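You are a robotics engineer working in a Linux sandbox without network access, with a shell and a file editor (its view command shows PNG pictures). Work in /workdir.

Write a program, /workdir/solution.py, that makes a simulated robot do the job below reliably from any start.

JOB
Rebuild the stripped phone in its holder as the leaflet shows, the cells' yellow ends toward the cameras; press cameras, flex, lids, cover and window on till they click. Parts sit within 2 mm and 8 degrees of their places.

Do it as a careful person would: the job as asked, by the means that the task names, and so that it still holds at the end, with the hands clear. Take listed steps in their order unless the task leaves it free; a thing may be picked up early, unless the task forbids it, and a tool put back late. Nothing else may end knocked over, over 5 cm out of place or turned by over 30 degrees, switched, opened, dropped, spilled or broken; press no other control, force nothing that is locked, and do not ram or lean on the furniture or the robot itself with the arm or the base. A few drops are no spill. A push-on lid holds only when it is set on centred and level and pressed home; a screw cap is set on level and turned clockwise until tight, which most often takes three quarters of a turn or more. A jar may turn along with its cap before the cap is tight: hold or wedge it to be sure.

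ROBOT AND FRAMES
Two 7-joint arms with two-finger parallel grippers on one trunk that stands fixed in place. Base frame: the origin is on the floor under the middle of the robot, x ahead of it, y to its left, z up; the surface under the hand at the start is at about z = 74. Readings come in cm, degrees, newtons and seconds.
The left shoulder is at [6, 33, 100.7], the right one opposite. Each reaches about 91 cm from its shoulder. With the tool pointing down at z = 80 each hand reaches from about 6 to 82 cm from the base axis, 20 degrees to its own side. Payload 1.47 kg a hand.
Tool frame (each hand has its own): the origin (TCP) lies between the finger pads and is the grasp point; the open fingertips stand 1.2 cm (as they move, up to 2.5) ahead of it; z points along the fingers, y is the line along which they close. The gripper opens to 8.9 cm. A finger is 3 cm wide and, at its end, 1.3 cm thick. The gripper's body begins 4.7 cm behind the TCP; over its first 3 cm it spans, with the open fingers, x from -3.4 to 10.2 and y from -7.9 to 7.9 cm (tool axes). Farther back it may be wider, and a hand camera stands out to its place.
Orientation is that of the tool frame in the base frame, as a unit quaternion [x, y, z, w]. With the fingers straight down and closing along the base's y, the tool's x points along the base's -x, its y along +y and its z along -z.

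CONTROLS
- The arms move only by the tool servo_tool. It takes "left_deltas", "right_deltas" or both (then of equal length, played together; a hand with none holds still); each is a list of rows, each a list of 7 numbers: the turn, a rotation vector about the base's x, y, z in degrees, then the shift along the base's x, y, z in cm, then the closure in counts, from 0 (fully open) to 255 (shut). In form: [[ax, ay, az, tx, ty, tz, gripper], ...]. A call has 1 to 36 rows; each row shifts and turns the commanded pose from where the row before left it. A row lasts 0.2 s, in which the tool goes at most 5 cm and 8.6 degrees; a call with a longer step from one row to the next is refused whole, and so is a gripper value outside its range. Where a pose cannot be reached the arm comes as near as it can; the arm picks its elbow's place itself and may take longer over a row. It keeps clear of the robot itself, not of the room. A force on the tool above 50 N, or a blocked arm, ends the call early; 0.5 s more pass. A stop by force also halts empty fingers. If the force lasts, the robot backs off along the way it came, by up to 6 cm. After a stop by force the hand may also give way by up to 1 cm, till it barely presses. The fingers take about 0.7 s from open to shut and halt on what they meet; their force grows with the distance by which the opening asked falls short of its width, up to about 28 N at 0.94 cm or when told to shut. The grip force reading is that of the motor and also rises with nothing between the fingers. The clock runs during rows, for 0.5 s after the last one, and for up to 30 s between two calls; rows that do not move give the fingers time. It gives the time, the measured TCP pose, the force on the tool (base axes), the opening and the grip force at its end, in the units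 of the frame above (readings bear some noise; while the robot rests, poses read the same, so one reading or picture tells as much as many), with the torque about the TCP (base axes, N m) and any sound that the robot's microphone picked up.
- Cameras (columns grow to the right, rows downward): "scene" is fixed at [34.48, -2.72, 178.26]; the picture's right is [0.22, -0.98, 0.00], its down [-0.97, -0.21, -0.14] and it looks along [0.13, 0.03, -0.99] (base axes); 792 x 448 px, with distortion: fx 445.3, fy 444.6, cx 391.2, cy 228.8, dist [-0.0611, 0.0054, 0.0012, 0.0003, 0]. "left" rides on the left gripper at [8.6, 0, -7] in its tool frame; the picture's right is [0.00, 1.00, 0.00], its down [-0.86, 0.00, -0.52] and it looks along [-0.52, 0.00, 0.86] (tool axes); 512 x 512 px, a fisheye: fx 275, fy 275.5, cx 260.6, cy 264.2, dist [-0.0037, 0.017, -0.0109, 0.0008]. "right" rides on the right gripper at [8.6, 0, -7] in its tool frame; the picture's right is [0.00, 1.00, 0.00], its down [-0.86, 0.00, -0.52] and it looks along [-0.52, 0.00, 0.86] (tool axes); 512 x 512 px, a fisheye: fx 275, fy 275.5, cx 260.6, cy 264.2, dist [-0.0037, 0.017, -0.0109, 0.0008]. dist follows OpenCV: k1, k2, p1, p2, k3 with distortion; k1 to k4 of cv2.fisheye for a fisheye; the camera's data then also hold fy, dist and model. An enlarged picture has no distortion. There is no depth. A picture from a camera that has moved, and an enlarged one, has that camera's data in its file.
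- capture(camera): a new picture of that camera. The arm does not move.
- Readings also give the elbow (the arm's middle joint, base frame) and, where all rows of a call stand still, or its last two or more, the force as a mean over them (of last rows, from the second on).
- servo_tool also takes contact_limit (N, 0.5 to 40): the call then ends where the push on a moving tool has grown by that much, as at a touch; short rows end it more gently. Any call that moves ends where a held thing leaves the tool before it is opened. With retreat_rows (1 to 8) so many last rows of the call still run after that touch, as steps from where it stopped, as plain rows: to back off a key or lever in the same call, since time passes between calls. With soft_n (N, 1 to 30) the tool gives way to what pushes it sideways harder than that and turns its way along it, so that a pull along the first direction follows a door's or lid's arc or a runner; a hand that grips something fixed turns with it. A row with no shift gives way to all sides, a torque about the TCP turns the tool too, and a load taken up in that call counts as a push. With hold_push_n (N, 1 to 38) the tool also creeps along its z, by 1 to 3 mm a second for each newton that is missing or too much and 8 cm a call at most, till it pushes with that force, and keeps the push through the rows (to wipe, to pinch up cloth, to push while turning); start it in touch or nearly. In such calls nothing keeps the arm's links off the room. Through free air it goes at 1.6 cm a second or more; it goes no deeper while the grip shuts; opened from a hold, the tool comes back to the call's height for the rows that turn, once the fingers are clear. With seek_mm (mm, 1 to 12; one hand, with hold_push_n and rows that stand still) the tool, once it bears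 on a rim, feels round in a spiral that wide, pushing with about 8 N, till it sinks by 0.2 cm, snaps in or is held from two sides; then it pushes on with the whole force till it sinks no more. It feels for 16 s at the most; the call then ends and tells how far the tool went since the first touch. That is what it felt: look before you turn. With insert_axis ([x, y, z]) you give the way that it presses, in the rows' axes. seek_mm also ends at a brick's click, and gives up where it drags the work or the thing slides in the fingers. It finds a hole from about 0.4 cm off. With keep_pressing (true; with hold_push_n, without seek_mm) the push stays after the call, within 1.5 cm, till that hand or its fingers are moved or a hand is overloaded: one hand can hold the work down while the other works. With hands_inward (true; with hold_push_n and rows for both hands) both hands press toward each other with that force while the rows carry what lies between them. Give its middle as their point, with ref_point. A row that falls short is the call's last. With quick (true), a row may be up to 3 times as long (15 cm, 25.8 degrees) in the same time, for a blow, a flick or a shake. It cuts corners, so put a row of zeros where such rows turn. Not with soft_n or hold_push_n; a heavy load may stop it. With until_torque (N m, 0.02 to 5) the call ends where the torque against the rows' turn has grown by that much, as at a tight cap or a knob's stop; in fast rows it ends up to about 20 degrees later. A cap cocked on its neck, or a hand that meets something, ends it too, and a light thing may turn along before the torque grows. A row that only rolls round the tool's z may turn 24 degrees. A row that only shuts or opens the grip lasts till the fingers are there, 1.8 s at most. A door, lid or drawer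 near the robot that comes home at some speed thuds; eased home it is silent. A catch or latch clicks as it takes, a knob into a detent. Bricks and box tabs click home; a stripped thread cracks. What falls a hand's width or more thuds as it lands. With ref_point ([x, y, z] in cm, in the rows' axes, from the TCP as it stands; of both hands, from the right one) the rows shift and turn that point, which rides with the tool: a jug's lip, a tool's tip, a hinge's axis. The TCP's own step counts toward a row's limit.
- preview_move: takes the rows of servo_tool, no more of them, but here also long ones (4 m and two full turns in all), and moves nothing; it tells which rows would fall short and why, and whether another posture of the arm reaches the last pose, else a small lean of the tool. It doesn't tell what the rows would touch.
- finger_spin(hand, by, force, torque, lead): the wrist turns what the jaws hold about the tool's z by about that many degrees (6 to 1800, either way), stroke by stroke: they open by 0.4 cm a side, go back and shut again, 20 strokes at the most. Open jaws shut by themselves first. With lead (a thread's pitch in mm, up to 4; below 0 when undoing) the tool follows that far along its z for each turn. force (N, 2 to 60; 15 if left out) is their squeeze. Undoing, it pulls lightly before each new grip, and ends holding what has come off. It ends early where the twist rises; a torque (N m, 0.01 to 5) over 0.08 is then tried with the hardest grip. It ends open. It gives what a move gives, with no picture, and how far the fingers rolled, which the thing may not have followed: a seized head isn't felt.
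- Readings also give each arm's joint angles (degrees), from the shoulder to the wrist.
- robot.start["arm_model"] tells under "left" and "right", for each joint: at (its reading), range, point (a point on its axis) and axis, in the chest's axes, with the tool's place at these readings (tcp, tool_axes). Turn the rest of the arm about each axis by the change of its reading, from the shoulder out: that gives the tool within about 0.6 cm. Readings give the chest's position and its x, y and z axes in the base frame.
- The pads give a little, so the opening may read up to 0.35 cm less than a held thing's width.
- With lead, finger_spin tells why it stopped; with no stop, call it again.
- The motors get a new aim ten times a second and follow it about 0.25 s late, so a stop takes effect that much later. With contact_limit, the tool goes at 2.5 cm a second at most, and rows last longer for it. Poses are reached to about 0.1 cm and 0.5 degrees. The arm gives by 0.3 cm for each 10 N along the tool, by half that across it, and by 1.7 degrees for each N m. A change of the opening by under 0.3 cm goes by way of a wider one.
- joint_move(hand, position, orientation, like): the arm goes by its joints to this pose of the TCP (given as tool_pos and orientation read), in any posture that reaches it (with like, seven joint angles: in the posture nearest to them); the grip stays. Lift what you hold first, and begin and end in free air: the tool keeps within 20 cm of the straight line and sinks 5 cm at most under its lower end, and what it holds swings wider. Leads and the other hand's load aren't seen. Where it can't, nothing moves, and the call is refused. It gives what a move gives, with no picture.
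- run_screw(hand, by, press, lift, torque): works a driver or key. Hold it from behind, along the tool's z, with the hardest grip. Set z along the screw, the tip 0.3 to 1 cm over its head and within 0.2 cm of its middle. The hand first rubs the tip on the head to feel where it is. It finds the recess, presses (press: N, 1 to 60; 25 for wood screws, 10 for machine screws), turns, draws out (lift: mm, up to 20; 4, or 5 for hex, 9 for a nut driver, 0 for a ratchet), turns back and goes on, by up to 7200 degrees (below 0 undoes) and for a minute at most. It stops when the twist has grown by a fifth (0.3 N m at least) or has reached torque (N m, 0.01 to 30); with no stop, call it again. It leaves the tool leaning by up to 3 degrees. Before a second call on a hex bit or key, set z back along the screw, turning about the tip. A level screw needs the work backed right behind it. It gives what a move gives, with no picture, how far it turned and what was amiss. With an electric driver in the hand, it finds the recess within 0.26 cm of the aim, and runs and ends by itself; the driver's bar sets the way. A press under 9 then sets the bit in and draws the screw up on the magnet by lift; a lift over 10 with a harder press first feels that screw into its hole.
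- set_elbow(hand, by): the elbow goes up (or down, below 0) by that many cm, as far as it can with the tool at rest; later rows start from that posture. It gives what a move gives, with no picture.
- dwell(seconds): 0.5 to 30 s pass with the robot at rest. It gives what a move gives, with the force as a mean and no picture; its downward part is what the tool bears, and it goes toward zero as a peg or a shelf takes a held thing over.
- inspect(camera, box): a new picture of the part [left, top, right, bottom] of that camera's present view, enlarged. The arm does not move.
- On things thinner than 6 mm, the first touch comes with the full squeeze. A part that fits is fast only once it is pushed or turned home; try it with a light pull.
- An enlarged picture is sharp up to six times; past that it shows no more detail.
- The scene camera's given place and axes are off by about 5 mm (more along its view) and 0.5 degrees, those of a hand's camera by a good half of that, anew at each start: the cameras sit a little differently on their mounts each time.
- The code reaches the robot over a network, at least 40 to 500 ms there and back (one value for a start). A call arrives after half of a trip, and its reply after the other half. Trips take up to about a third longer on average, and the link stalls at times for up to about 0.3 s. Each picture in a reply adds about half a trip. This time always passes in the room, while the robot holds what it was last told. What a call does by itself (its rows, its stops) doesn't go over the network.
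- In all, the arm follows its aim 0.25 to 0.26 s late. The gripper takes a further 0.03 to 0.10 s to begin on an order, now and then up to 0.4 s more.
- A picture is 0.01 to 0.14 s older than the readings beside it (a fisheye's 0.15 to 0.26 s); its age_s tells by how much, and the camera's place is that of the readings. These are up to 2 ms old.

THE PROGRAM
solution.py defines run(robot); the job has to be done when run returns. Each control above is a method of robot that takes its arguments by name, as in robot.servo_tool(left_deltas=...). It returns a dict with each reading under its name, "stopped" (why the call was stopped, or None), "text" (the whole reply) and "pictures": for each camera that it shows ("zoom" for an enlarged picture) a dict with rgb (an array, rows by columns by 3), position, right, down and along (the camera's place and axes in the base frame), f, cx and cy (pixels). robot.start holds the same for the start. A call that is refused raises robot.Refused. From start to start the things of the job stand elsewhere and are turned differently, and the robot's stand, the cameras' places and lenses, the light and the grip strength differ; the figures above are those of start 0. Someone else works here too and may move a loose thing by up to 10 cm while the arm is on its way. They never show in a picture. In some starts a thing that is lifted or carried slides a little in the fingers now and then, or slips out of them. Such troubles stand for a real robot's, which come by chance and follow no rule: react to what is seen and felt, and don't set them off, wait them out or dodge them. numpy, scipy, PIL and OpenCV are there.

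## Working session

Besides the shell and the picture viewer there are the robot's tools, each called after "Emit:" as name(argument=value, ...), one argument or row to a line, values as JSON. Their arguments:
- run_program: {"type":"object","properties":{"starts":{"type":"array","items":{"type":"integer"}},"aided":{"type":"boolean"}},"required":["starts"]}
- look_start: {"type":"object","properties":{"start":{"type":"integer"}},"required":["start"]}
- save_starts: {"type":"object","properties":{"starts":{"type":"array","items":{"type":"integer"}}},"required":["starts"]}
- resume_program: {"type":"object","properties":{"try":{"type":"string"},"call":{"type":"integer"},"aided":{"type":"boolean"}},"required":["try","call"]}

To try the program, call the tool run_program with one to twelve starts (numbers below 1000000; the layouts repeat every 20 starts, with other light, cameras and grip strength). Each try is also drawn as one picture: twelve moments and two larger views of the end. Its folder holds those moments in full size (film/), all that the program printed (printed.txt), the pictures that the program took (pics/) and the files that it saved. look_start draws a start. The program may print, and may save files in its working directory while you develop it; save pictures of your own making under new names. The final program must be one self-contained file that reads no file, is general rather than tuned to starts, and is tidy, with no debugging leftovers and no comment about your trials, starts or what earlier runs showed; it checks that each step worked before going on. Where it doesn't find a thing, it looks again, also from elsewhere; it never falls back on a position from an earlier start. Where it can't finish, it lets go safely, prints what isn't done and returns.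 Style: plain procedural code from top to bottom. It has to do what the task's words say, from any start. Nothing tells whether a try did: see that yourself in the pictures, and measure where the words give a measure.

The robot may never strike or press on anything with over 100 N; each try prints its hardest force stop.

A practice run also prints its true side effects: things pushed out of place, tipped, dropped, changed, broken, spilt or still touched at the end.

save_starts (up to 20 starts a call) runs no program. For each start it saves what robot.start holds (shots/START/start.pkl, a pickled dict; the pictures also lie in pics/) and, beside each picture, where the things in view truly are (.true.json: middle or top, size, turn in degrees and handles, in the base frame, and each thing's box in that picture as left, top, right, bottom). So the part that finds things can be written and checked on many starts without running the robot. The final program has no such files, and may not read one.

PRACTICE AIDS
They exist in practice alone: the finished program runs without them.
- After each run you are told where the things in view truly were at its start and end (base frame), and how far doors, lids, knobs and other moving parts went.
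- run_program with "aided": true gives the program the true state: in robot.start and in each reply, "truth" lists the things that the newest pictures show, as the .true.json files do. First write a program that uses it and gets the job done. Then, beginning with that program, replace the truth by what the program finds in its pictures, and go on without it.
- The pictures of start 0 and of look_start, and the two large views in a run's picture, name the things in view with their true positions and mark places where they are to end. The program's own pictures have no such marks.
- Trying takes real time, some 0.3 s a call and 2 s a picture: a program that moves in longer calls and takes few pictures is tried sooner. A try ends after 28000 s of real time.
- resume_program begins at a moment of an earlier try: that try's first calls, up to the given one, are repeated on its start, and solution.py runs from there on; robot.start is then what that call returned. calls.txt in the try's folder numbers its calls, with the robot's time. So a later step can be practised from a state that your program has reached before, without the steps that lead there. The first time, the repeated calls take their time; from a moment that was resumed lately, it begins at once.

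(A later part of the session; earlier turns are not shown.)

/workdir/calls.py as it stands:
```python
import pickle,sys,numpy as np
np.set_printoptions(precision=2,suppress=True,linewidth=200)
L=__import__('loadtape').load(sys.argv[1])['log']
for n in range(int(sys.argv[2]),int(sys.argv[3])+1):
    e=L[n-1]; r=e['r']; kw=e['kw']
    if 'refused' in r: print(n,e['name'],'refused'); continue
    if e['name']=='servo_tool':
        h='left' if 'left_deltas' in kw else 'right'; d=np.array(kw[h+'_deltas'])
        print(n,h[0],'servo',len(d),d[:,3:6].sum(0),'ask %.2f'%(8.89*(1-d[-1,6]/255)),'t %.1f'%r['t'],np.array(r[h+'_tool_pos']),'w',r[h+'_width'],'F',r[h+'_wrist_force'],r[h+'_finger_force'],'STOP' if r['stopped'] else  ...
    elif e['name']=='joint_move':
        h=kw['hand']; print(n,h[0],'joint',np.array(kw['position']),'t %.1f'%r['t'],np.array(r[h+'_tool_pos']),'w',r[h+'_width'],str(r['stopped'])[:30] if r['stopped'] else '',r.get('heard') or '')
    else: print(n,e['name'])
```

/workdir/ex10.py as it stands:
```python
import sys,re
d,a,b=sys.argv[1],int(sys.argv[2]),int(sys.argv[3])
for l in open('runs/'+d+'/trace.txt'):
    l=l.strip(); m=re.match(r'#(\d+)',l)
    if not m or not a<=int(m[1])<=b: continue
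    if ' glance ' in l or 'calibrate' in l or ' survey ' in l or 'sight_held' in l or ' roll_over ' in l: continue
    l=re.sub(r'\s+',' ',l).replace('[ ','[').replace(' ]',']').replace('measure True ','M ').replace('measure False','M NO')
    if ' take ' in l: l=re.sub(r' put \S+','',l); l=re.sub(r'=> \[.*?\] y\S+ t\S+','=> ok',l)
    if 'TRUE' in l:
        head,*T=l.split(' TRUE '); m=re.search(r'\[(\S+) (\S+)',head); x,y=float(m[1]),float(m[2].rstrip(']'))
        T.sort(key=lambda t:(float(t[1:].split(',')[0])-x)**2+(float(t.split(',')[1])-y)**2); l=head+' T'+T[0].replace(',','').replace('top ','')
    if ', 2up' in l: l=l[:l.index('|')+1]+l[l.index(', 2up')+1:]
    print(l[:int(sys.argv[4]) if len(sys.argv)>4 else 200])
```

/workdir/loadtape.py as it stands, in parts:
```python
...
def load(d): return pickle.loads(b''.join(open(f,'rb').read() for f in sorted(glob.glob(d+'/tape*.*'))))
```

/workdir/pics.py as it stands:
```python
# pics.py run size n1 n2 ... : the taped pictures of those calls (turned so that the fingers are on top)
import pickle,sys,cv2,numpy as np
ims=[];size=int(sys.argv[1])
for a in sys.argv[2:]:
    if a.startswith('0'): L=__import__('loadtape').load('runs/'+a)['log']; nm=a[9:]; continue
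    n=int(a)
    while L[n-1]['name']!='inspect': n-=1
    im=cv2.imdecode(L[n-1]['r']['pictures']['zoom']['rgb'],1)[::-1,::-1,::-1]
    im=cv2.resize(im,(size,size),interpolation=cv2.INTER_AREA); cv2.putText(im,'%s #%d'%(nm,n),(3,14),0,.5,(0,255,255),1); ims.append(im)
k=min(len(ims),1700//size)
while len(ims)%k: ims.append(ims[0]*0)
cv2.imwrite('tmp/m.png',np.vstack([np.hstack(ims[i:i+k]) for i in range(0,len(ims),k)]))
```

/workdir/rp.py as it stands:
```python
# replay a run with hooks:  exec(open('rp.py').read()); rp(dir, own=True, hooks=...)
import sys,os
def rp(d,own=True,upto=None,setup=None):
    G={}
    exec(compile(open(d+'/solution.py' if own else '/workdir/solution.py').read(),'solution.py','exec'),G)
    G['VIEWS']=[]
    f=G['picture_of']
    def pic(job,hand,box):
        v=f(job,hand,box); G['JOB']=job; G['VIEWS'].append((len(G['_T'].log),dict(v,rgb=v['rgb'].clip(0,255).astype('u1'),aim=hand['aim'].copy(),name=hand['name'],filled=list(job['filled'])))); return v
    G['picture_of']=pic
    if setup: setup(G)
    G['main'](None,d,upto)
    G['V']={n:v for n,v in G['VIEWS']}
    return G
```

Emit:
run_program(
  starts=[63,74,68,61,67,70],
  aided=true,
)

```text
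start 63: the program ran to its end; ended at 1118 s after 519 calls; force stops 0; side effects: none; picture: runs/031_start63/film.png
truly, at the start (base frame, cm): battery cell middle [39.6, 10.3, 74.3], turned -26.0 degrees; battery cell middle [70.2, 19.6, 74.3], turned 175.0 degrees; earpiece middle [58.0, 9.8, 74.3], turned 116.0 degrees; main board middle [35.1, -1.2, 74.3], turned -137.0 degrees; usb board middle [33.9, -29.3, 74.3], turned 150.0 degrees; loudspeaker middle [54.6, 11.6, 74.3], turned 162.0 degrees; vibration motor middle [37.0, -12.5, 74.3], turned 6.0 degrees; front camera middle [69.4, 2.2, 74.3], turned -97.0 degrees; wide camera middle [69.4, 8.7, 74.4], turned 9.0 degrees; zoom camera middle [43.2, 3.8, 74.4], turned 137.0 degrees; flex bridge middle [69.7, -14.8, 74.3], turned 21.0 degrees; copper shield lid middle [61.8, 11.9, 74.2], turned 13.0 degrees; speaker lid middle [73.8, 9.1, 74.2], turned 91.0 degrees; teal back cover middle [55.0, -27.9, 74.5], turned -107.0 degrees; camera window middle [43.6, -17.1, 74.2], turned 117.0 degrees; end guide middle [43.0, 37.6, 75.1], turned -94.0 degrees
truly, at the end (base frame, cm): battery cell middle [47.5, -3.6, 76.9], turned -90.0 degrees; battery cell middle [49.0, -3.5, 77.4], turned -75.0 degrees; earpiece middle [58.0, 9.8, 74.3], turned 116.0 degrees; main board middle [35.1, -1.2, 74.3], turned -137.0 degrees; usb board middle [33.9, -29.3, 74.3], turned 150.0 degrees; loudspeaker middle [54.6, 11.6, 74.3], turned 162.0 degrees; vibration motor middle [37.0, -12.5, 74.3], turned 6.0 degrees; wide camera middle [69.4, 8.7, 74.4], turned 9.0 degrees; zoom camera middle [43.2, 3.8, 74.4], turned 137.0 degrees; flex bridge middle [69.7, -14.8, 74.3], turned 21.0 degrees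; copper shield lid middle [61.8, 11.9, 74.2], turned 13.0 degrees; speaker lid middle [73.8, 9.1, 74.2], turned 91.0 degrees; teal back cover middle [59.5, -21.0, 74.5], turned -110.0 degrees; camera window middle [43.6, -17.1, 74.2], turned 117.0 degrees; laminating mould middle [43.0, 57.5, 76.6], turned -90.0 degrees; end guide middle [36.8, 37.5, 75.1], turned -87.0 degrees
Stopped: the right cell could not be fitted. Not done: right cell, front camera, earpiece, usb board, main board, zoom camera, wide camera, motor, loudspeaker, flex, speaker lid, copper lid, cover, window
cpu 247 calls 519 t 1118

start 74: the program ran to its end; ended at 2830 s after 1478 calls; force stops 2, the hardest at 53 N; side effects: none; picture: runs/031_start74/film.png
truly, at the start (base frame, cm): battery cell middle [43.8, 17.9, 74.3], turned 40.0 degrees; battery cell middle [33.2, 29.0, 74.3], turned 145.0 degrees; earpiece middle [59.0, -7.9, 74.3], turned -142.0 degrees; main board middle [27.2, 11.3, 74.3], turned 70.0 degrees; usb board middle [55.7, -18.2, 74.3], turned 171.0 degrees; loudspeaker middle [25.5, -10.8, 74.3], turned -149.0 degrees; vibration motor middle [53.3, 11.8, 74.3], turned 2.0 degrees; front camera middle [50.6, 18.7, 74.3], turned 17.0 degrees; wide camera middle [41.6, -15.5, 74.4], turned -69.0 degrees; zoom camera middle [43.1, 31.2, 74.4], turned 7.0 degrees; flex bridge middle [25.7, -3.6, 74.3], turned 160.0 degrees; copper shield lid middle [49.8, -14.3, 74.2], turned 94.0 degrees; speaker lid middle [34.7, 12.8, 74.2], turned -115.0 degrees; teal back cover middle [32.8, -23.1, 74.5], turned 108.0 degrees; camera window middle [44.6, -28.0, 74.2], turned -26.0 degrees; end guide middle [45.4, 42.5, 75.1], turned -92.0 degrees
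truly, at the end (base frame, cm): battery cell middle [37.6, -1.4, 76.9], turned -90.0 degrees; battery cell middle [37.5, 1.4, 76.9], turned -90.0 degrees; earpiece middle [44.1, -0.2, 76.9], turned -90.0 degrees; main board middle [41.9, -0.9, 76.9], turned -90.0 degrees; usb board middle [33.4, 0.2, 76.9], turned -90.0 degrees; loudspeaker middle [33.5, -1.8, 76.9], turned 90.0 degrees; vibration motor middle [33.3, 2.0, 76.9], turned -36.0 degrees; front camera middle [44.1, -2.0, 76.9], turned -179.0 degrees; wide camera middle [43.7, 1.8, 77.0], turned 90.0 degrees; zoom camera middle [42.0, 1.8, 77.0], turned -89.0 degrees; flex bridge middle [37.5, 0.0, 77.1], turned 90.0 degrees; copper shield lid middle [49.8, -14.3, 74.2], turned 94.0 degrees; speaker lid middle [33.4, 10.0, 74.9], turned 67.0 degrees; teal back cover middle [31.7, 12.1, 75.3], turned 106.0 degrees; camera window middle [44.6, -28.0, 74.2], turned -26.0 degrees; laminating mould middle [33.0, 62.5, 76.6], turned -90.0 degrees
Stopped: the speaker lid could not be fitted. Not done: speaker lid, copper lid, cover, window
cpu 563 calls 1478 t 2830

start 68: the program ran to its end; ended at 1847 s after 990 calls; force stops 0; side effects: none; picture: runs/031_start68/film.png
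truly, at the start (base frame, cm): battery cell middle [26.3, 3.1, 74.3], turned 31.0 degrees; battery cell middle [45.6, 18.9, 74.3], turned 95.0 degrees; earpiece middle [56.9, 7.6, 74.3], turned -21.0 degrees; main board middle [43.2, 10.9, 74.3], turned 50.0 degrees; usb board middle [28.3, 17.7, 74.3], turned 99.0 degrees; loudspeaker middle [61.5, -0.2, 74.3], turned -93.0 degrees; vibration motor middle [28.0, -13.8, 74.3], turned -98.0 degrees; front camera middle [26.3, 25.3, 74.3], turned 8.0 degrees; wide camera middle [35.3, 4.8, 74.4], turned -17.0 degrees; zoom camera middle [40.3, 3.9, 74.4], turned 83.0 degrees; flex bridge middle [28.5, -30.7, 74.3], turned 123.0 degrees; copper shield lid middle [25.7, -4.1, 74.2], turned -13.0 degrees; speaker lid middle [57.2, -19.7, 74.2], turned -80.0 degrees; teal back cover middle [41.1, -24.9, 74.5], turned -50.0 degrees; camera window middle [34.4, 16.1, 74.2], turned 169.0 degrees; parts rest middle [53.5, -5.0, 74.5], turned -90.0 degrees
truly, at the end (base frame, cm): battery cell middle [37.6, -3.6, 76.9], turned -90.0 degrees; battery cell middle [37.6, -6.4, 76.9], turned -90.0 degrees; main board middle [42.0, -5.9, 76.9], turned -90.0 degrees; usb board middle [33.5, -4.8, 76.9], turned -90.0 degrees; loudspeaker middle [33.5, -6.8, 76.9], turned 90.0 degrees; vibration motor middle [33.3, -3.0, 76.9], turned -124.0 degrees; front camera middle [44.1, -7.0, 76.9], turned 90.0 degrees; wide camera middle [43.8, -3.2, 77.0], turned 90.0 degrees; zoom camera middle [42.1, -3.2, 77.0], turned 1.0 degrees; flex bridge middle [37.5, -5.0, 77.1], turned 90.0 degrees; copper shield lid middle [42.2, -6.2, 77.1], turned 90.0 degrees; speaker lid middle [33.5, -6.8, 77.1], turned -90.0 degrees; teal back cover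 middle [38.5, -5.0, 77.1], turned -90.0 degrees; camera window middle [42.9, -3.1, 77.6], turned 90.0 degrees; laminating mould middle [33.0, 57.5, 76.6], turned -90.0 degrees; cover glass middle [51.3, 56.5, 75.2], turned -92.0 degrees
cpu 231 calls 990 t 1846

start 61: the program ran to its end; ended at 2129 s after 1088 calls; force stops 0; side effects: none; picture: runs/031_start61/film.png
truly, at the start (base frame, cm): battery cell middle [45.7, 0.6, 74.3], turned -35.0 degrees; battery cell middle [49.7, 8.9, 74.3], turned -89.0 degrees; earpiece middle [38.4, 15.0, 74.3], turned 98.0 degrees; main board middle [61.0, -7.9, 74.3], turned -18.0 degrees; usb board middle [35.9, -34.4, 74.3], turned -162.0 degrees; loudspeaker middle [53.3, -29.3, 74.3], turned -102.0 degrees; vibration motor middle [43.8, 12.9, 74.3], turned 42.0 degrees; front camera middle [24.4, -14.3, 74.3], turned 79.0 degrees; wide camera middle [22.6, 4.8, 74.4], turned -138.0 degrees; zoom camera middle [56.5, 0.5, 74.4], turned 8.0 degrees; flex bridge middle [30.3, -0.5, 74.3], turned -64.0 degrees; copper shield lid middle [45.9, -18.3, 74.2], turned -41.0 degrees; speaker lid middle [41.9, -22.8, 74.2], turned 89.0 degrees; teal back cover middle [41.7, -43.7, 74.5], turned -108.0 degrees; camera window middle [49.6, -42.5, 74.8], turned -50.0 degrees; thumb nut middle [53.0, 27.7, 74.8], turned 90.0 degrees
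truly, at the end (base frame, cm): battery cell middle [37.5, -8.6, 76.9], turned -90.0 degrees; battery cell middle [37.6, -11.3, 76.9], turned -90.0 degrees; earpiece middle [44.1, -10.2, 76.9], turned -90.0 degrees; main board middle [42.0, -10.9, 76.9], turned -90.0 degrees; usb board middle [33.5, -9.8, 76.9], turned -90.0 degrees; loudspeaker middle [33.5, -11.8, 76.9], turned -90.0 degrees; vibration motor middle [33.3, -8.0, 76.9], turned -11.0 degrees; front camera middle [44.1, -12.0, 76.9], turned 90.0 degrees; wide camera middle [43.8, -8.2, 77.0], turned 0.0 degrees; zoom camera middle [42.1, -8.2, 77.0], turned -90.0 degrees; flex bridge middle [37.5, -10.0, 77.1], turned -90.0 degrees; copper shield lid middle [42.2, -11.2, 77.1], turned 90.0 degrees; speaker lid middle [33.5, -11.8, 77.1], turned 90.0 degrees; teal back cover middle [38.5, -10.0, 77.1], turned -90.0 degrees; camera window middle [43.0, -8.2, 77.6], turned 91.0 degrees; laminating mould middle [33.0, 52.5, 76.6], turned -90.0 degrees
cpu 342 calls 1088 t 2129

start 67: the program ran to its end; ended at 2756 s after 1363 calls; force stops 0; side effects: none; picture: runs/031_start67/film.png
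truly, at the start (base frame, cm): battery cell middle [31.5, -31.3, 74.3], turned -97.0 degrees; battery cell middle [47.8, 10.5, 74.3], turned 113.0 degrees; earpiece middle [28.3, 6.6, 74.3], turned 168.0 degrees; main board middle [32.0, 20.9, 74.3], turned 14.0 degrees; usb board middle [46.1, -20.1, 74.3], turned -136.0 degrees; loudspeaker middle [37.2, -25.2, 74.3], turned -57.0 degrees; vibration motor middle [27.5, -38.7, 74.3], turned 33.0 degrees; front camera middle [31.5, 13.5, 74.3], turned 98.0 degrees; wide camera middle [59.1, 3.0, 74.4], turned 103.0 degrees; zoom camera middle [51.7, 4.4, 74.4], turned -133.0 degrees; flex bridge middle [58.5, -23.4, 74.3], turned -155.0 degrees; copper shield lid middle [51.0, -21.3, 74.2], turned 18.0 degrees; speaker lid middle [59.5, 14.7, 74.2], turned 139.0 degrees; teal back cover middle [44.8, -37.4, 74.5], turned -134.0 degrees; camera window middle [31.7, -6.2, 75.4], turned 134.0 degrees; thumb nut middle [53.0, 27.7, 74.8], turned 90.0 degrees
truly, at the end (base frame, cm): battery cell middle [37.6, -8.6, 76.9], turned -90.0 degrees; battery cell middle [37.5, -11.4, 76.9], turned -90.0 degrees; earpiece middle [44.1, -10.2, 76.9], turned -90.0 degrees; main board middle [42.0, -10.9, 76.9], turned -90.0 degrees; usb board middle [33.5, -9.9, 76.9], turned -90.0 degrees; loudspeaker middle [33.5, -11.8, 76.9], turned -90.0 degrees; vibration motor middle [33.3, -8.0, 76.9], turned 50.0 degrees; front camera middle [44.1, -12.0, 76.9], turned 90.0 degrees; wide camera middle [43.8, -8.2, 77.0], turned 180.0 degrees; zoom camera middle [42.1, -8.2, 77.0], turned -179.0 degrees; flex bridge middle [37.5, -10.0, 77.1], turned 90.0 degrees; copper shield lid middle [42.2, -11.2, 77.1], turned 90.0 degrees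; speaker lid middle [33.5, -11.8, 77.1], turned -90.0 degrees; teal back cover middle [36.7, -14.7, 76.1], turned -101.0 degrees; camera window middle [29.2, -1.5, 74.2], turned -59.0 degrees; laminating mould middle [33.0, 52.5, 76.6], turned -90.0 degrees
Stopped: the cover could not be fitted. Not done: cover, window
cpu 510 calls 1363 t 2756

start 70: the program ran to its end; ended at 1856 s after 1101 calls; force stops 0; side effects: none; picture: runs/031_start70/film.png
truly, at the start (base frame, cm): battery cell middle [35.1, -21.8, 74.3], turned -180.0 degrees; battery cell middle [37.7, 11.1, 74.3], turned 112.0 degrees; earpiece middle [37.4, 20.8, 74.3], turned 18.0 degrees; main board middle [55.4, 19.5, 74.3], turned -39.0 degrees; usb board middle [32.4, -15.3, 74.3], turned 135.0 degrees; loudspeaker middle [31.4, 3.7, 74.3], turned -88.0 degrees; vibration motor middle [46.5, 17.4, 74.3], turned -50.0 degrees; front camera middle [32.5, -5.1, 74.3], turned 46.0 degrees; wide camera middle [42.0, 1.6, 74.4], turned -99.0 degrees; zoom camera middle [43.1, 7.3, 74.4], turned -9.0 degrees; flex bridge middle [49.9, -17.0, 74.9], turned -174.0 degrees; copper shield lid middle [29.8, -20.3, 74.2], turned -106.0 degrees; speaker lid middle [50.1, -18.6, 74.2], turned -12.0 degrees; teal back cover middle [47.8, -30.0, 74.5], turned -132.0 degrees; camera window middle [57.9, -37.4, 74.2], turned 164.0 degrees; parts rest middle [58.5, -10.0, 74.5], turned -90.0 degrees
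truly, at the end (base frame, cm): battery cell middle [42.6, -11.4, 76.9], turned -90.0 degrees; battery cell middle [42.5, -8.6, 76.9], turned -90.0 degrees; earpiece middle [49.1, -10.2, 76.9], turned 90.0 degrees; main board middle [46.9, -10.9, 76.9], turned -90.0 degrees; usb board middle [38.5, -9.9, 76.9], turned -90.0 degrees; loudspeaker middle [38.5, -11.9, 76.9], turned -90.0 degrees; vibration motor middle [38.3, -8.0, 76.9], turned -119.0 degrees; front camera middle [49.1, -12.0, 76.9], turned 90.0 degrees; wide camera middle [48.8, -8.2, 77.0], turned 0.0 degrees; zoom camera middle [47.1, -8.2, 77.0], turned -89.0 degrees; flex bridge middle [42.5, -10.0, 77.1], turned 90.0 degrees; copper shield lid middle [47.1, -11.2, 77.1], turned -90.0 degrees; speaker lid middle [38.5, -11.9, 77.1], turned 90.0 degrees; teal back cover middle [43.5, -10.0, 77.1], turned -90.0 degrees; camera window middle [48.0, -8.2, 77.6], turned 90.0 degrees; laminating mould middle [38.0, 52.5, 76.6], turned -90.0 degrees
cpu 343 calls 1101 t 1856
```

```bash
cd /workdir && python3 ex10.py 031_start63 150 330 230 | head -60
```

```text
#154 look_for cell [48.86 -3.05 81.63]: cell on its side 0.20 [49.7 0.6] z0.6; cell upside down 0.20 [49. -3.6] z3.0 T[49.0 -3.5 77.4] 77.70 y15 t0
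#156 changed_patches [(7626, [0.9, 0.6], [6.5, 6.2])]
#160 M NO cell [49.1 -3.81 77.2] y3.6 t0.0 raised | 2up 0.27 z3.2 t39, 2down 0.35 z4.2 t8, 2side 0.09 z1.0 t24 T[49.0 -3.5 77.4] 77.70 y15 t0
#176 M NO cell on its side [52.25 0.02 73.43] y89.6 t9.1 raised | 2up 0.04 z0.6 t15, 2down 0.09 z0.5 t4, 2side 0.11 z0.4 t11 T[49.0 -3.5 77.4] 77.70 y15 t0
#180 M NO cell upside down [53.75 -0.99 74.41] y0.9 t8.7 raised | 2up 0.00 z0.5 t20, 2down 0.00 z-0.2 t1, 2side 0.09 z0.3 t5 T[49.0 -3.5 77.4] 77.70 y15 t0
#184 M NO cell on its side [47.29 0.3 73.38] y90.2 t2.2 raised | 2up 0.35 z1.1 t37, 2down 0.03 z0.9 t39, 2side 0.39 z0.3 t5 T[47.5 -3.6 76.9] 77.10 y0 t0
#193 M NO cell [48.52 -12.33 74.03] y0.0 t0.0 raised | 2up 0.03 z0.5 t13, 2down 0.16 z0.4 t22, 2side 0.63 z1.1 t37 T[47.5 -3.6 76.9] 77.10 y0 t0
#209 M NO cell [48.13 -12.23 74.03] y0.0 t0.0 raised | 2up 0.03 z0.3 t8, 2down 0.44 z1.4 t36, 2side 0.33 z-0.2 t3 T[47.5 -3.6 76.9] 77.10 y0 t0
#230 M NO cell on its side [78.56 -19.93 73.62] y170.4 t2.6 raised | 2up 0.01 z1.2 t11, 2down 0.37 z-0.1 t6, 2side 0.61 z-0.4 t6 T[49.0 -3.5 77.4] 77.70 y15 t0
#276 M NO cell on its side [80.09 -30.55 73.94] y2.9 t8.0 raised | 2up 0.02 z1.0 t2, 2down 0.28 z0.8 t33, 2side 0.44 z-0.1 t7 T[49.0 -3.5 77.4] 77.70 y15 t0
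#296 M NO cell on its side [80.03 -19.59 74.02] y-3.8 t2.1 raised | 2up 0.01 z1.4 t12, 2down 0.40 z0.1 t36, 2side 0.44 z0.9 t28 T[49.0 -3.5 77.4] 77.70 y15 t0
#300 M NO cell upside down [81.45 -19.65 73.95] y90.6 t3.7 raised | 2up 0.05 z-0.3 t16, 2down 0.55 z-0.2 t4, 2side 0.53 z-0.1 t3 T[49.0 -3.5 77.4] 77.70 y15 t0
#307 M NO cell on its side [55.89 -34.53 73.72] y73.1 t3.1 raised | 2up 0.01 z1.0 t5, 2down 0.03 z1.1 t8, 2side 0.02 z0.8 t8 T[49.0 -3.5 77.4] 77.70 y15 t0
#311 M cell upside down [83.62 -3.16 75.28] y165.1 t35.8 raised | 2up 0.05 z2.3 t19, 2down 0.67 z1.3 t36, 2side 0.29 z2.3 t15 T[49.0 -3.5 77.4] 77.70 y15 t0
#311 press [34.83 1.8] 3 drag [2.5 0. 0.] clicks 0
#311 slide_clear cell upside down 0.49 [84.7 -3.1]
#316 changed_patches [(41319, [0.1, 0.5], [15.6, 9.8])]
#320 M NO cell [48.45 -4.96 76.84] y0.0 t0.0 raised | 2up 0.16 z3.3 t2, 2down 0.16 z3.1 t10, 2side 0.04 z1.3 t41 T[49.0 -3.5 77.4] 77.70 y15 t0
```

```bash
cd /workdir && python3 calls.py runs/031_start63 128 160 | cut -c1-100 | grep -n "inspect\|joint" | head -30; python3 calls.py runs/031_start63 311 316 | cut -c1-120; python3 pics.py 420 031_start63 133 156 158 160 316 170 174 228
```

```text
1:128 inspect
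2:129 r joint [51.91 -8.73 84.63] t 217.7 [51.96 -8.68 84.69] w 8.91  
3:130 r joint [ 45. -34. 104.] t 219.7 [ 44.97 -34.24 103.9 ] w 8.91  
4:131 l joint [70.18 19.66 81.63] t 222.0 [70.23 19.63 81.54] w 8.88  
5:132 inspect
6:133 l joint [58.48 19.66 81.63] t 224.7 [58.43 19.65 81.65] w 8.88  
7:134 l joint [70.2  19.66 81.63] t 229.9 [70.11 19.64 81.56] w 8.88  
8:135 inspect
9:136 l joint [58.48 19.66 81.63] t 236.2 [58.44 19.63 81.59] w 8.88  
10:137 l joint [70.17 19.67 81.63] t 241.4 [70.29 19.68 81.63] w 8.88  
13:140 inspect
18:145 inspect
20:147 l joint [58.48 19.54 81.63] t 256.6 [58.45 19.53 81.58] w 2.39  
21:148 l joint [48.86 -3.05 81.63] t 260.2 [48.82 -3.08 81.63] w 2.39  
23:150 l joint [48.86 -3.05 84.63] t 262.9 [48.85 -3.05 84.56] w 2.83  
24:151 l joint [ 32.  58. 104.] t 265.9 [ 32.05  58.05 103.95] w 2.83  
25:152 r joint [ 45.94 -30.88 104.  ] t 266.8 [ 45.9  -30.94 103.94] w 8.91  
26:153 r joint [40.26 -3.05 94.03] t 270.1 [40.27 -3.02 94.03] w 8.91  
27:154 inspect
28:155 r joint [39.88 -4.93 94.03] t 273.5 [39.84 -5.03 94.08] w 8.91  
29:156 inspect
30:157 r joint [49.1  -3.81 81.63] t 275.4 [49.19 -3.91 81.61] w 8.91  
31:158 inspect
32:159 r joint [49.1  -3.81 81.63] t 278.8 [49.08 -3.92 81.6 ] w 8.91  
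33:160 inspect
311 inspect
312 l joint [58.48 -1.69 84.63] t 637.1 [58.44 -1.65 84.66] w 8.88  
313 l joint [ 32.  58. 104.] t 640.1 [ 31.97  57.95 103.95] w 8.88  
314 r joint [ 45.94 -30.88 104.  ] t 641.0 [ 45.82 -30.9  104.12] w 8.91  
315 r joint [39.88 -4.93 94.03] t 644.3 [39.78 -5.   94.02] w 8.91  
316 inspect
```

View /workdir/tmp/m.png

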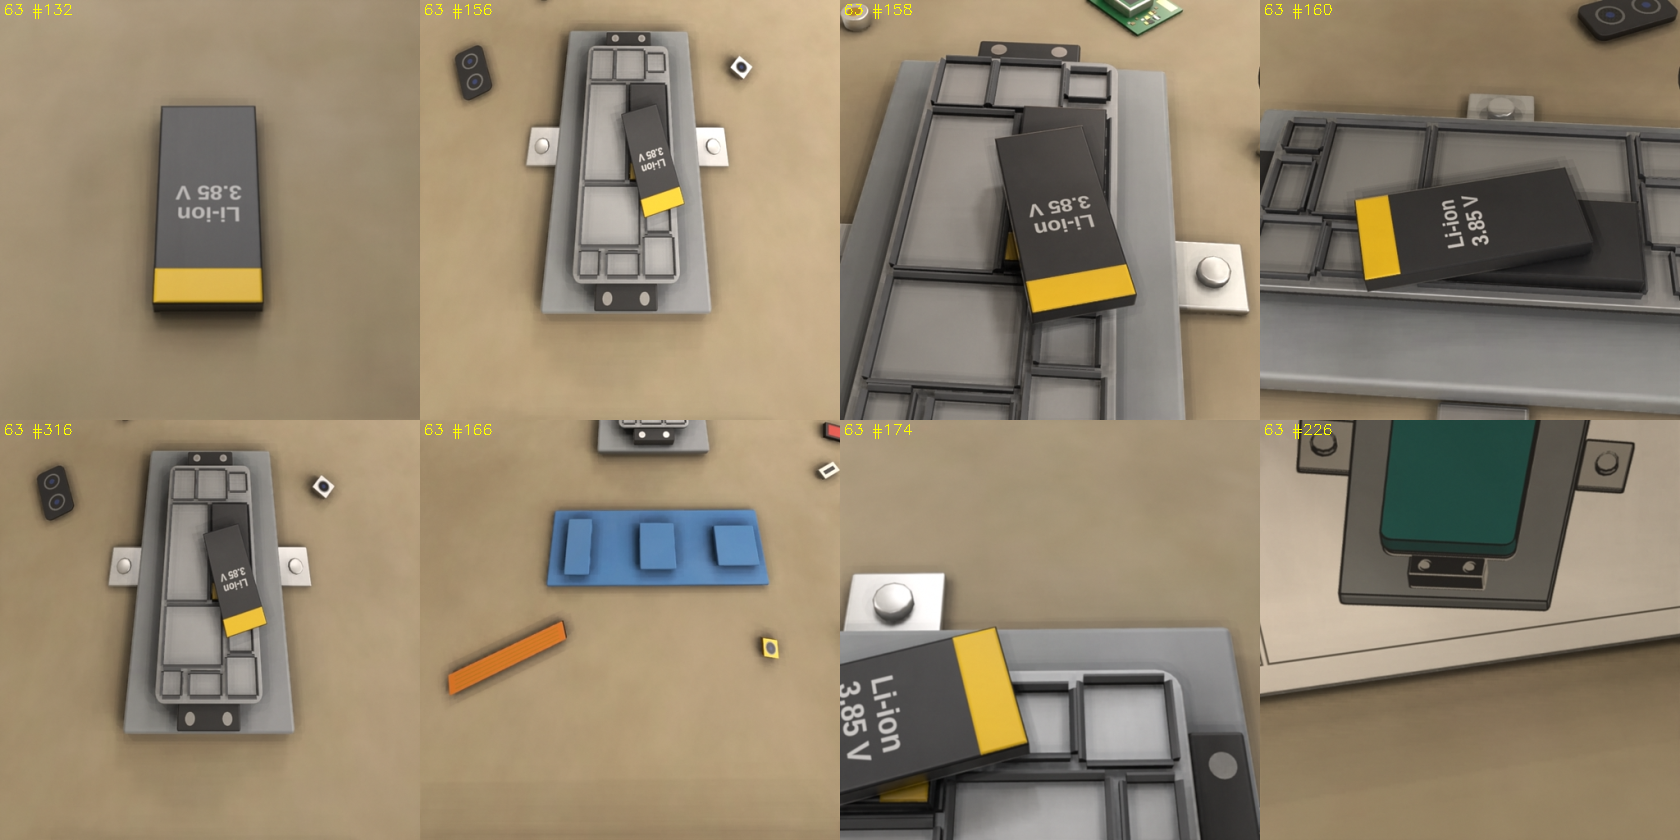

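```bash
cd /workdir && export OMP_NUM_THREADS=1 && cat > t49.py <<'EOF'
# collect stray cases from runs: before/now pictures, views, truth
import sys,pickle,copy,numpy as np,cv2
exec(open('rp.py').read())
for d in sys.argv[1:]:
    C=[]
    def setup(G):
        hp=G['holder_picture']
        def h(job,hand,pose):
            r=hp(job,hand,pose); G['LASTPIC']=r; return r
        G['holder_picture']=h
        cp=G['changed_patches']
        def c(job):
            r=cp(job); T=G['_T']
            C.append(dict(n=len(T.log),before=job['noted'][2].astype('f2'),now=G['LASTPIC'].astype('f2'),holder=job['holder'],filled=list(job['filled']),lost=set(job['lost']),truth=T.last.get('truth'),views=None,loose=copy.deepcopy([{k:v for k,v in t.items() if k!='patch'} for t in job['loose']])))
            return r
        G['changed_patches']=c
        la=G['lying_anyhow']
        def l(job,views,name,middle,guess,patch):
            if patch is not None and C[-1]['views'] is None:
                C[-1].update(views=[dict(v,rgb=v['rgb'].clip(0,255).astype('u1')) for v in views],part=G['PART_OF'][name],middle=middle,truth=G['_T'].last.get('truth'))
            return la(job,views,name,middle,guess,patch)
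        G['lying_anyhow']=l
        G['picture_of']=G['picture_of'].__closure__ and G['picture_of']
    G={}
    exec(compile(open('runs/'+d+'/solution.py').read(),'solution.py','exec'),G); setup(G); G['main'](None,'runs/'+d,None)
    print(d,len(C),G['_OUT'][-2:][0][:100]); pickle.dump(C,open('tmp/stray_%s.pkl'%d,'wb'))
EOF
sed -i "/__closure__/d" t49.py
(python3 t49.py 031_start63 031_start74 031_start68 &  python3 t49.py 031_start61 031_start67 031_start70; wait) 2>&1 | tail
```

```text
Still running in the background as job /tmp/bash_jobs.1000/c1353fab730a (pid 2403).
```

```bash
cd /workdir && cat /tmp/bash_jobs.1000/c1353fab730a/stdout; ls -la tmp/stray_*; python3 summ.py 031 | cut -c1-900; grep -h changed_patches runs/031_start{68,70}/trace.txt | cut -c1-130 | head -40
```

```text
Stopped: the right cell could not be fitted. Not done: right cell, front camera, earpiece, usb board, main board, zoom camera, wide camera, motor, loudspeaker, flex, speaker lid, copper lid, cover, window
031_start63 4 #517 glance [ 64.48 -30.33  94.03] y90.0 t0.0
Stopped: the speaker lid could not be fitted. Not done: speaker lid, copper lid, cover, window
031_start74 29 #1476 roll_over speaker lid on its side 1.65 [39.5 41.2]
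031_start68 15 #988 settle SETTLED window True
031_start61 22 #1086 settle SETTLED window True
Stopped: the cover could not be fitted. Not done: cover, window
031_start67 23 #1361 measure False cover [ 37.14 -14.91  73.5 ] y-7.8 t1.3 raised | up 0.46 z0.4 t0, down 0.22 z0.2
031_start70 18 #1099 settle SETTLED window True
-rw-r--r-- 1 agent agent 29637435 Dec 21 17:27 tmp/stray_031_start61.pkl
-rw-r--r-- 1 agent agent  8114925 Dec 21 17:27 tmp/stray_031_start63.pkl
-rw-r--r-- 1 agent agent 41448530 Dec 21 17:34 tmp/stray_031_start67.pkl
-rw-r--r-- 1 agent agent 17395959 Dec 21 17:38 tmp/stray_031_start68.pkl
-rw-r--r-- 1 agent agent 32521211 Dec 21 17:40 tmp/stray_031_start70.pkl
-rw-r--r-- 1 agent agent 34052040 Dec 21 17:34 tmp/stray_031_start74.pkl
031_start61 ok 15 cpu 342 calls 1088 t 2129 |  #99 search cell; #122 aside cell; #181 slip; #187 search cell; #291 search earpiece; #308 slip; #312 search earpiece; #312 aside earpiece; #326 takefail earpiece; #343 takefail earpiece; #360 drag [10.95; #375 takefail earpiece; #377 slip; #392 takefail earpiece; #409 drag [; #433 takefail earpiece; #463 aside earpiece; #578 search zoom; #599 aside zoom; #713 search loudspeaker; #733 aside loudspeaker; #898 search copper; #921 aside copper; #1027 slip; #1030 search window; #1047 slip; #1049 search window
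031_start63 ok 1 cpu 247 calls 519 t 1118 | Stopped: the right cell could not be fitted. Not done: right cell, front camera, earpiece, #73 slip; #78 search cell; #154 search cell; #311 drag [34.83; #311 roll cell upside down; #513 aside cover
031_start67 ok 13 cpu 510 calls 1363 t 2756 | Stopped: the cover could not be fitted. Not done: cover, window cpu 510 calls 1363 t 2756  #92 aside window; #147 search cell; #172 aside cell; #185 takefail cell; #325 search usb; #344 takefail usb; #374 aside usb; #401 slip; #404 search usb; #428 aside usb; #664 search flex; #694 aside flex; #694 roll flex upside down; #717 slip; #731 search flex; #731 roll flex upside down; #758 aside flex; #758 roll flex upside down; #797 search flex; #797 roll flex upside down; #841 drag [-1.22; #956 search cover; #995 drag [-2.01; #1035 drag [-2.; #1055 drag [-2.11; #1076 drag [-1.67; #1116 drag [-1.77; #1136 drag [-1.95; #1178 drag [-1.5; #1198 drag [-1.88; #1252 drag [-1.88
031_start68 ok 15 cpu 231 calls 990 t 1846 |  #154 search front; #175 aside front; #288 slip; #294 search main; #318 aside main; #318 roll main board upside down; #357 search main; #357 roll main board upside down; #439 slip; #441 search wide; #502 search motor; #612 search speaker; #642 aside speaker; #642 roll speaker lid upside down; #662 slip; #669 search speaker; #669 aside speaker; #669 roll speaker lid upside down; #697 aside speaker; #697 roll speaker lid upside down; #732 search speaker; #732 roll speaker lid upside down; #770 search speaker; #770 roll speaker lid on its end; #914 search window; #936 aside window
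031_start70 ok 15 cpu 343 calls 1101 t 1856 |  #94 aside flex; #181 search front; #203 aside front; #330 search main; #347 takefail main; #370 takefail main; #389 drag [10.49; #406 takefail main; #541 search motor; #563 aside motor; #688 search speaker; #712 takefail speaker; #715 roll speaker lid on its end; #750 takefail speaker; #753 roll speaker lid on its end; #777 drag [-7.75; #777 roll speaker lid on its end; #815 aside speaker; #815 roll speaker lid upside down; #852 search speaker; #852 roll speaker lid upside down; #898 search speaker; #898 roll speaker lid on its side; #1037 search window; #1060 aside window
031_start74 ok 11 cpu 563 calls 1478 t 2830 | Stopped: the speaker lid could not be fitted. Not done: speaker lid, copper lid, cover, wi #91 search cell; #116 aside cell; #237 search earpiece; #259 aside earpiece; #387 drag [-3.93; #396 takefail zoom; #408 takefail zoom; #423 drag [-4.59; #451 search zoom; #474 aside zoom; #474 roll zoom camera upside down; #507 search zoom; #507 roll zoom camera upside down; #532 aside zoom; #532 roll zoom camera on its side; #567 search zoom; #567 roll zoom camera on its side; #592 aside zoom; #592 roll zoom camera upside down; #625 search zoom; #625 roll zoom camera upside down; #765 search loudspeaker; #787 aside loudspeaker; #855 drag [-1.19; #1009 aside cover; #1013 search speaker; #1098 takefail speaker; #1101 roll speaker lid on its side; #1119 takefail speaker; #1122 roll speaker lid
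#156 changed_patches [(1166, [1.0, -0.2], [1.5, 4.6])]
#177 changed_patches []
#296 changed_patches []
#321 changed_patches []
#363 changed_patches []
#443 changed_patches []
#505 changed_patches [(566, [-5.1, 1.8], [1.4, 1.4])]
#615 changed_patches []
#645 changed_patches []
#675 changed_patches []
#699 changed_patches []
#738 changed_patches []
#776 changed_patches []
#916 changed_patches [(6870, [0.2, -0.8], [5.3, 4.3]), (73, [-0.2, 4.7], [1.6, 0.3])]
#940 changed_patches []
#183 changed_patches [(680, [2.7, -0.1], [1.3, 1.6])]
#206 changed_patches []
#332 changed_patches [(108, [7.6, 1.6], [0.3, 0.9])]
#353 changed_patches [(151, [7.6, 1.6], [0.3, 1.2])]
#377 changed_patches [(202, [7.6, 1.4], [0.4, 1.6])]
#393 changed_patches []
#411 changed_patches []
#544 changed_patches [(477, [-3.6, -2.2], [1.2, 1.2])]
#565 changed_patches []
#691 changed_patches [(321, [-7.6, -1.3], [0.7, 2.8])]
#717 changed_patches [(408, [1.5, 0.3], [1.2, 4.5]), (384, [-7.6, -1.1], [0.7, 2.3])]
#755 changed_patches [(364, [-7.5, -1.2], [0.8, 2.8])]
#779 changed_patches [(1572, [1.2, 0.1], [3.7, 4.9]), (193, [-5.1, -1.7], [1.0, 0.6]), (189, [0.0, 4.7], [1.8, 0.3]), (186, [-3.8,
#817 changed_patches []
#855 changed_patches [(2157, [0.7, 0.2], [6.2, 5.2]), (225, [-5.0, -1.8], [1.0, 0.6]), (151, [0.1, 4.7], [1.8, 0.3])]
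#901 changed_patches []
#1040 changed_patches [(3165, [-1.2, -2.6], [4.4, 3.8]), (437, [6.9, 3.6], [1.6, 2.4]), (363, [-7.0, 3.9], [1.9, 2.5]), (297, [-0.
#1064 changed_patches []
```

```bash
cd /workdir && export OMP_NUM_THREADS=1 && cat > t50.py <<'EOF'
import sys,pickle,glob,numpy as np,cv2
from scipy import ndimage
C=[(f[10:-4],c) for f in sorted(glob.glob('tmp/stray_*.pkl')) for c in pickle.load(open(f,'rb'))]
pickle.dump([(d,{k:v for k,v in c.items() if k!='views'}) for d,c in C],open('tmp/pairs.pkl','wb'))
print(len(C))
EOF
python3 t50.py; cat > t51.py <<'EOF'
import sys,pickle,numpy as np,cv2
from scipy import ndimage
C=pickle.load(open('tmp/pairs.pkl','rb'))
def mask(before,now,mode):
    now=now[8:-8,8:-8]
    column,row=cv2.minMaxLoc(cv2.matchTemplate(before,now,cv2.TM_CCOEFF_NORMED))[3]
    before,near=before[row:row+now.shape[0],column:column+now.shape[1]],np.ones((3,3),np.uint8)
    ratio=np.median(before/(now+1e-3),(0,1))
    now=now*ratio
    change=np.maximum(now-cv2.dilate(before,near),cv2.erode(before,near)-now).max(2)
    return before,now,change,ratio
ims=[]
for d,c in C:
    if (d[-2:],c['n']) not in [tuple((a.split(':')[0],int(a.split(':')[1]))) for a in sys.argv[1:]]: continue
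    b,n,ch,r=mask(c['before'].astype('f4'),c['now'].astype('f4'),0)
    print(d,c['n'],r.round(2))
    im=np.vstack([b,n,np.repeat(ch.clip(0,63)[...,None]*4,3,2)]).clip(0,255).astype('u1')[...,::-1].copy()
    cv2.putText(im,'%s #%d'%(d[-2:],c['n']),(3,14),0,.5,(0,255,255),1); ims.append(im)
cv2.imwrite('tmp/m.png',np.hstack(ims))
EOF
python3 t51.py 63:156 63:316 68:156 68:916 70:717 70:779 70:855 70:1040
```

```text
111
031_start63 156 [1.1 1.1 1.1]
031_start63 316 [1.26 1.26 1.26]
031_start68 156 [1.1 1.1 1.1]
031_start68 916 [1.12 1.11 1.11]
031_start70 717 [0.9 0.9 0.9]
031_start70 779 [0.89 0.89 0.89]
031_start70 855 [0.89 0.89 0.89]
031_start70 1040 [0.87 0.88 0.87]
```

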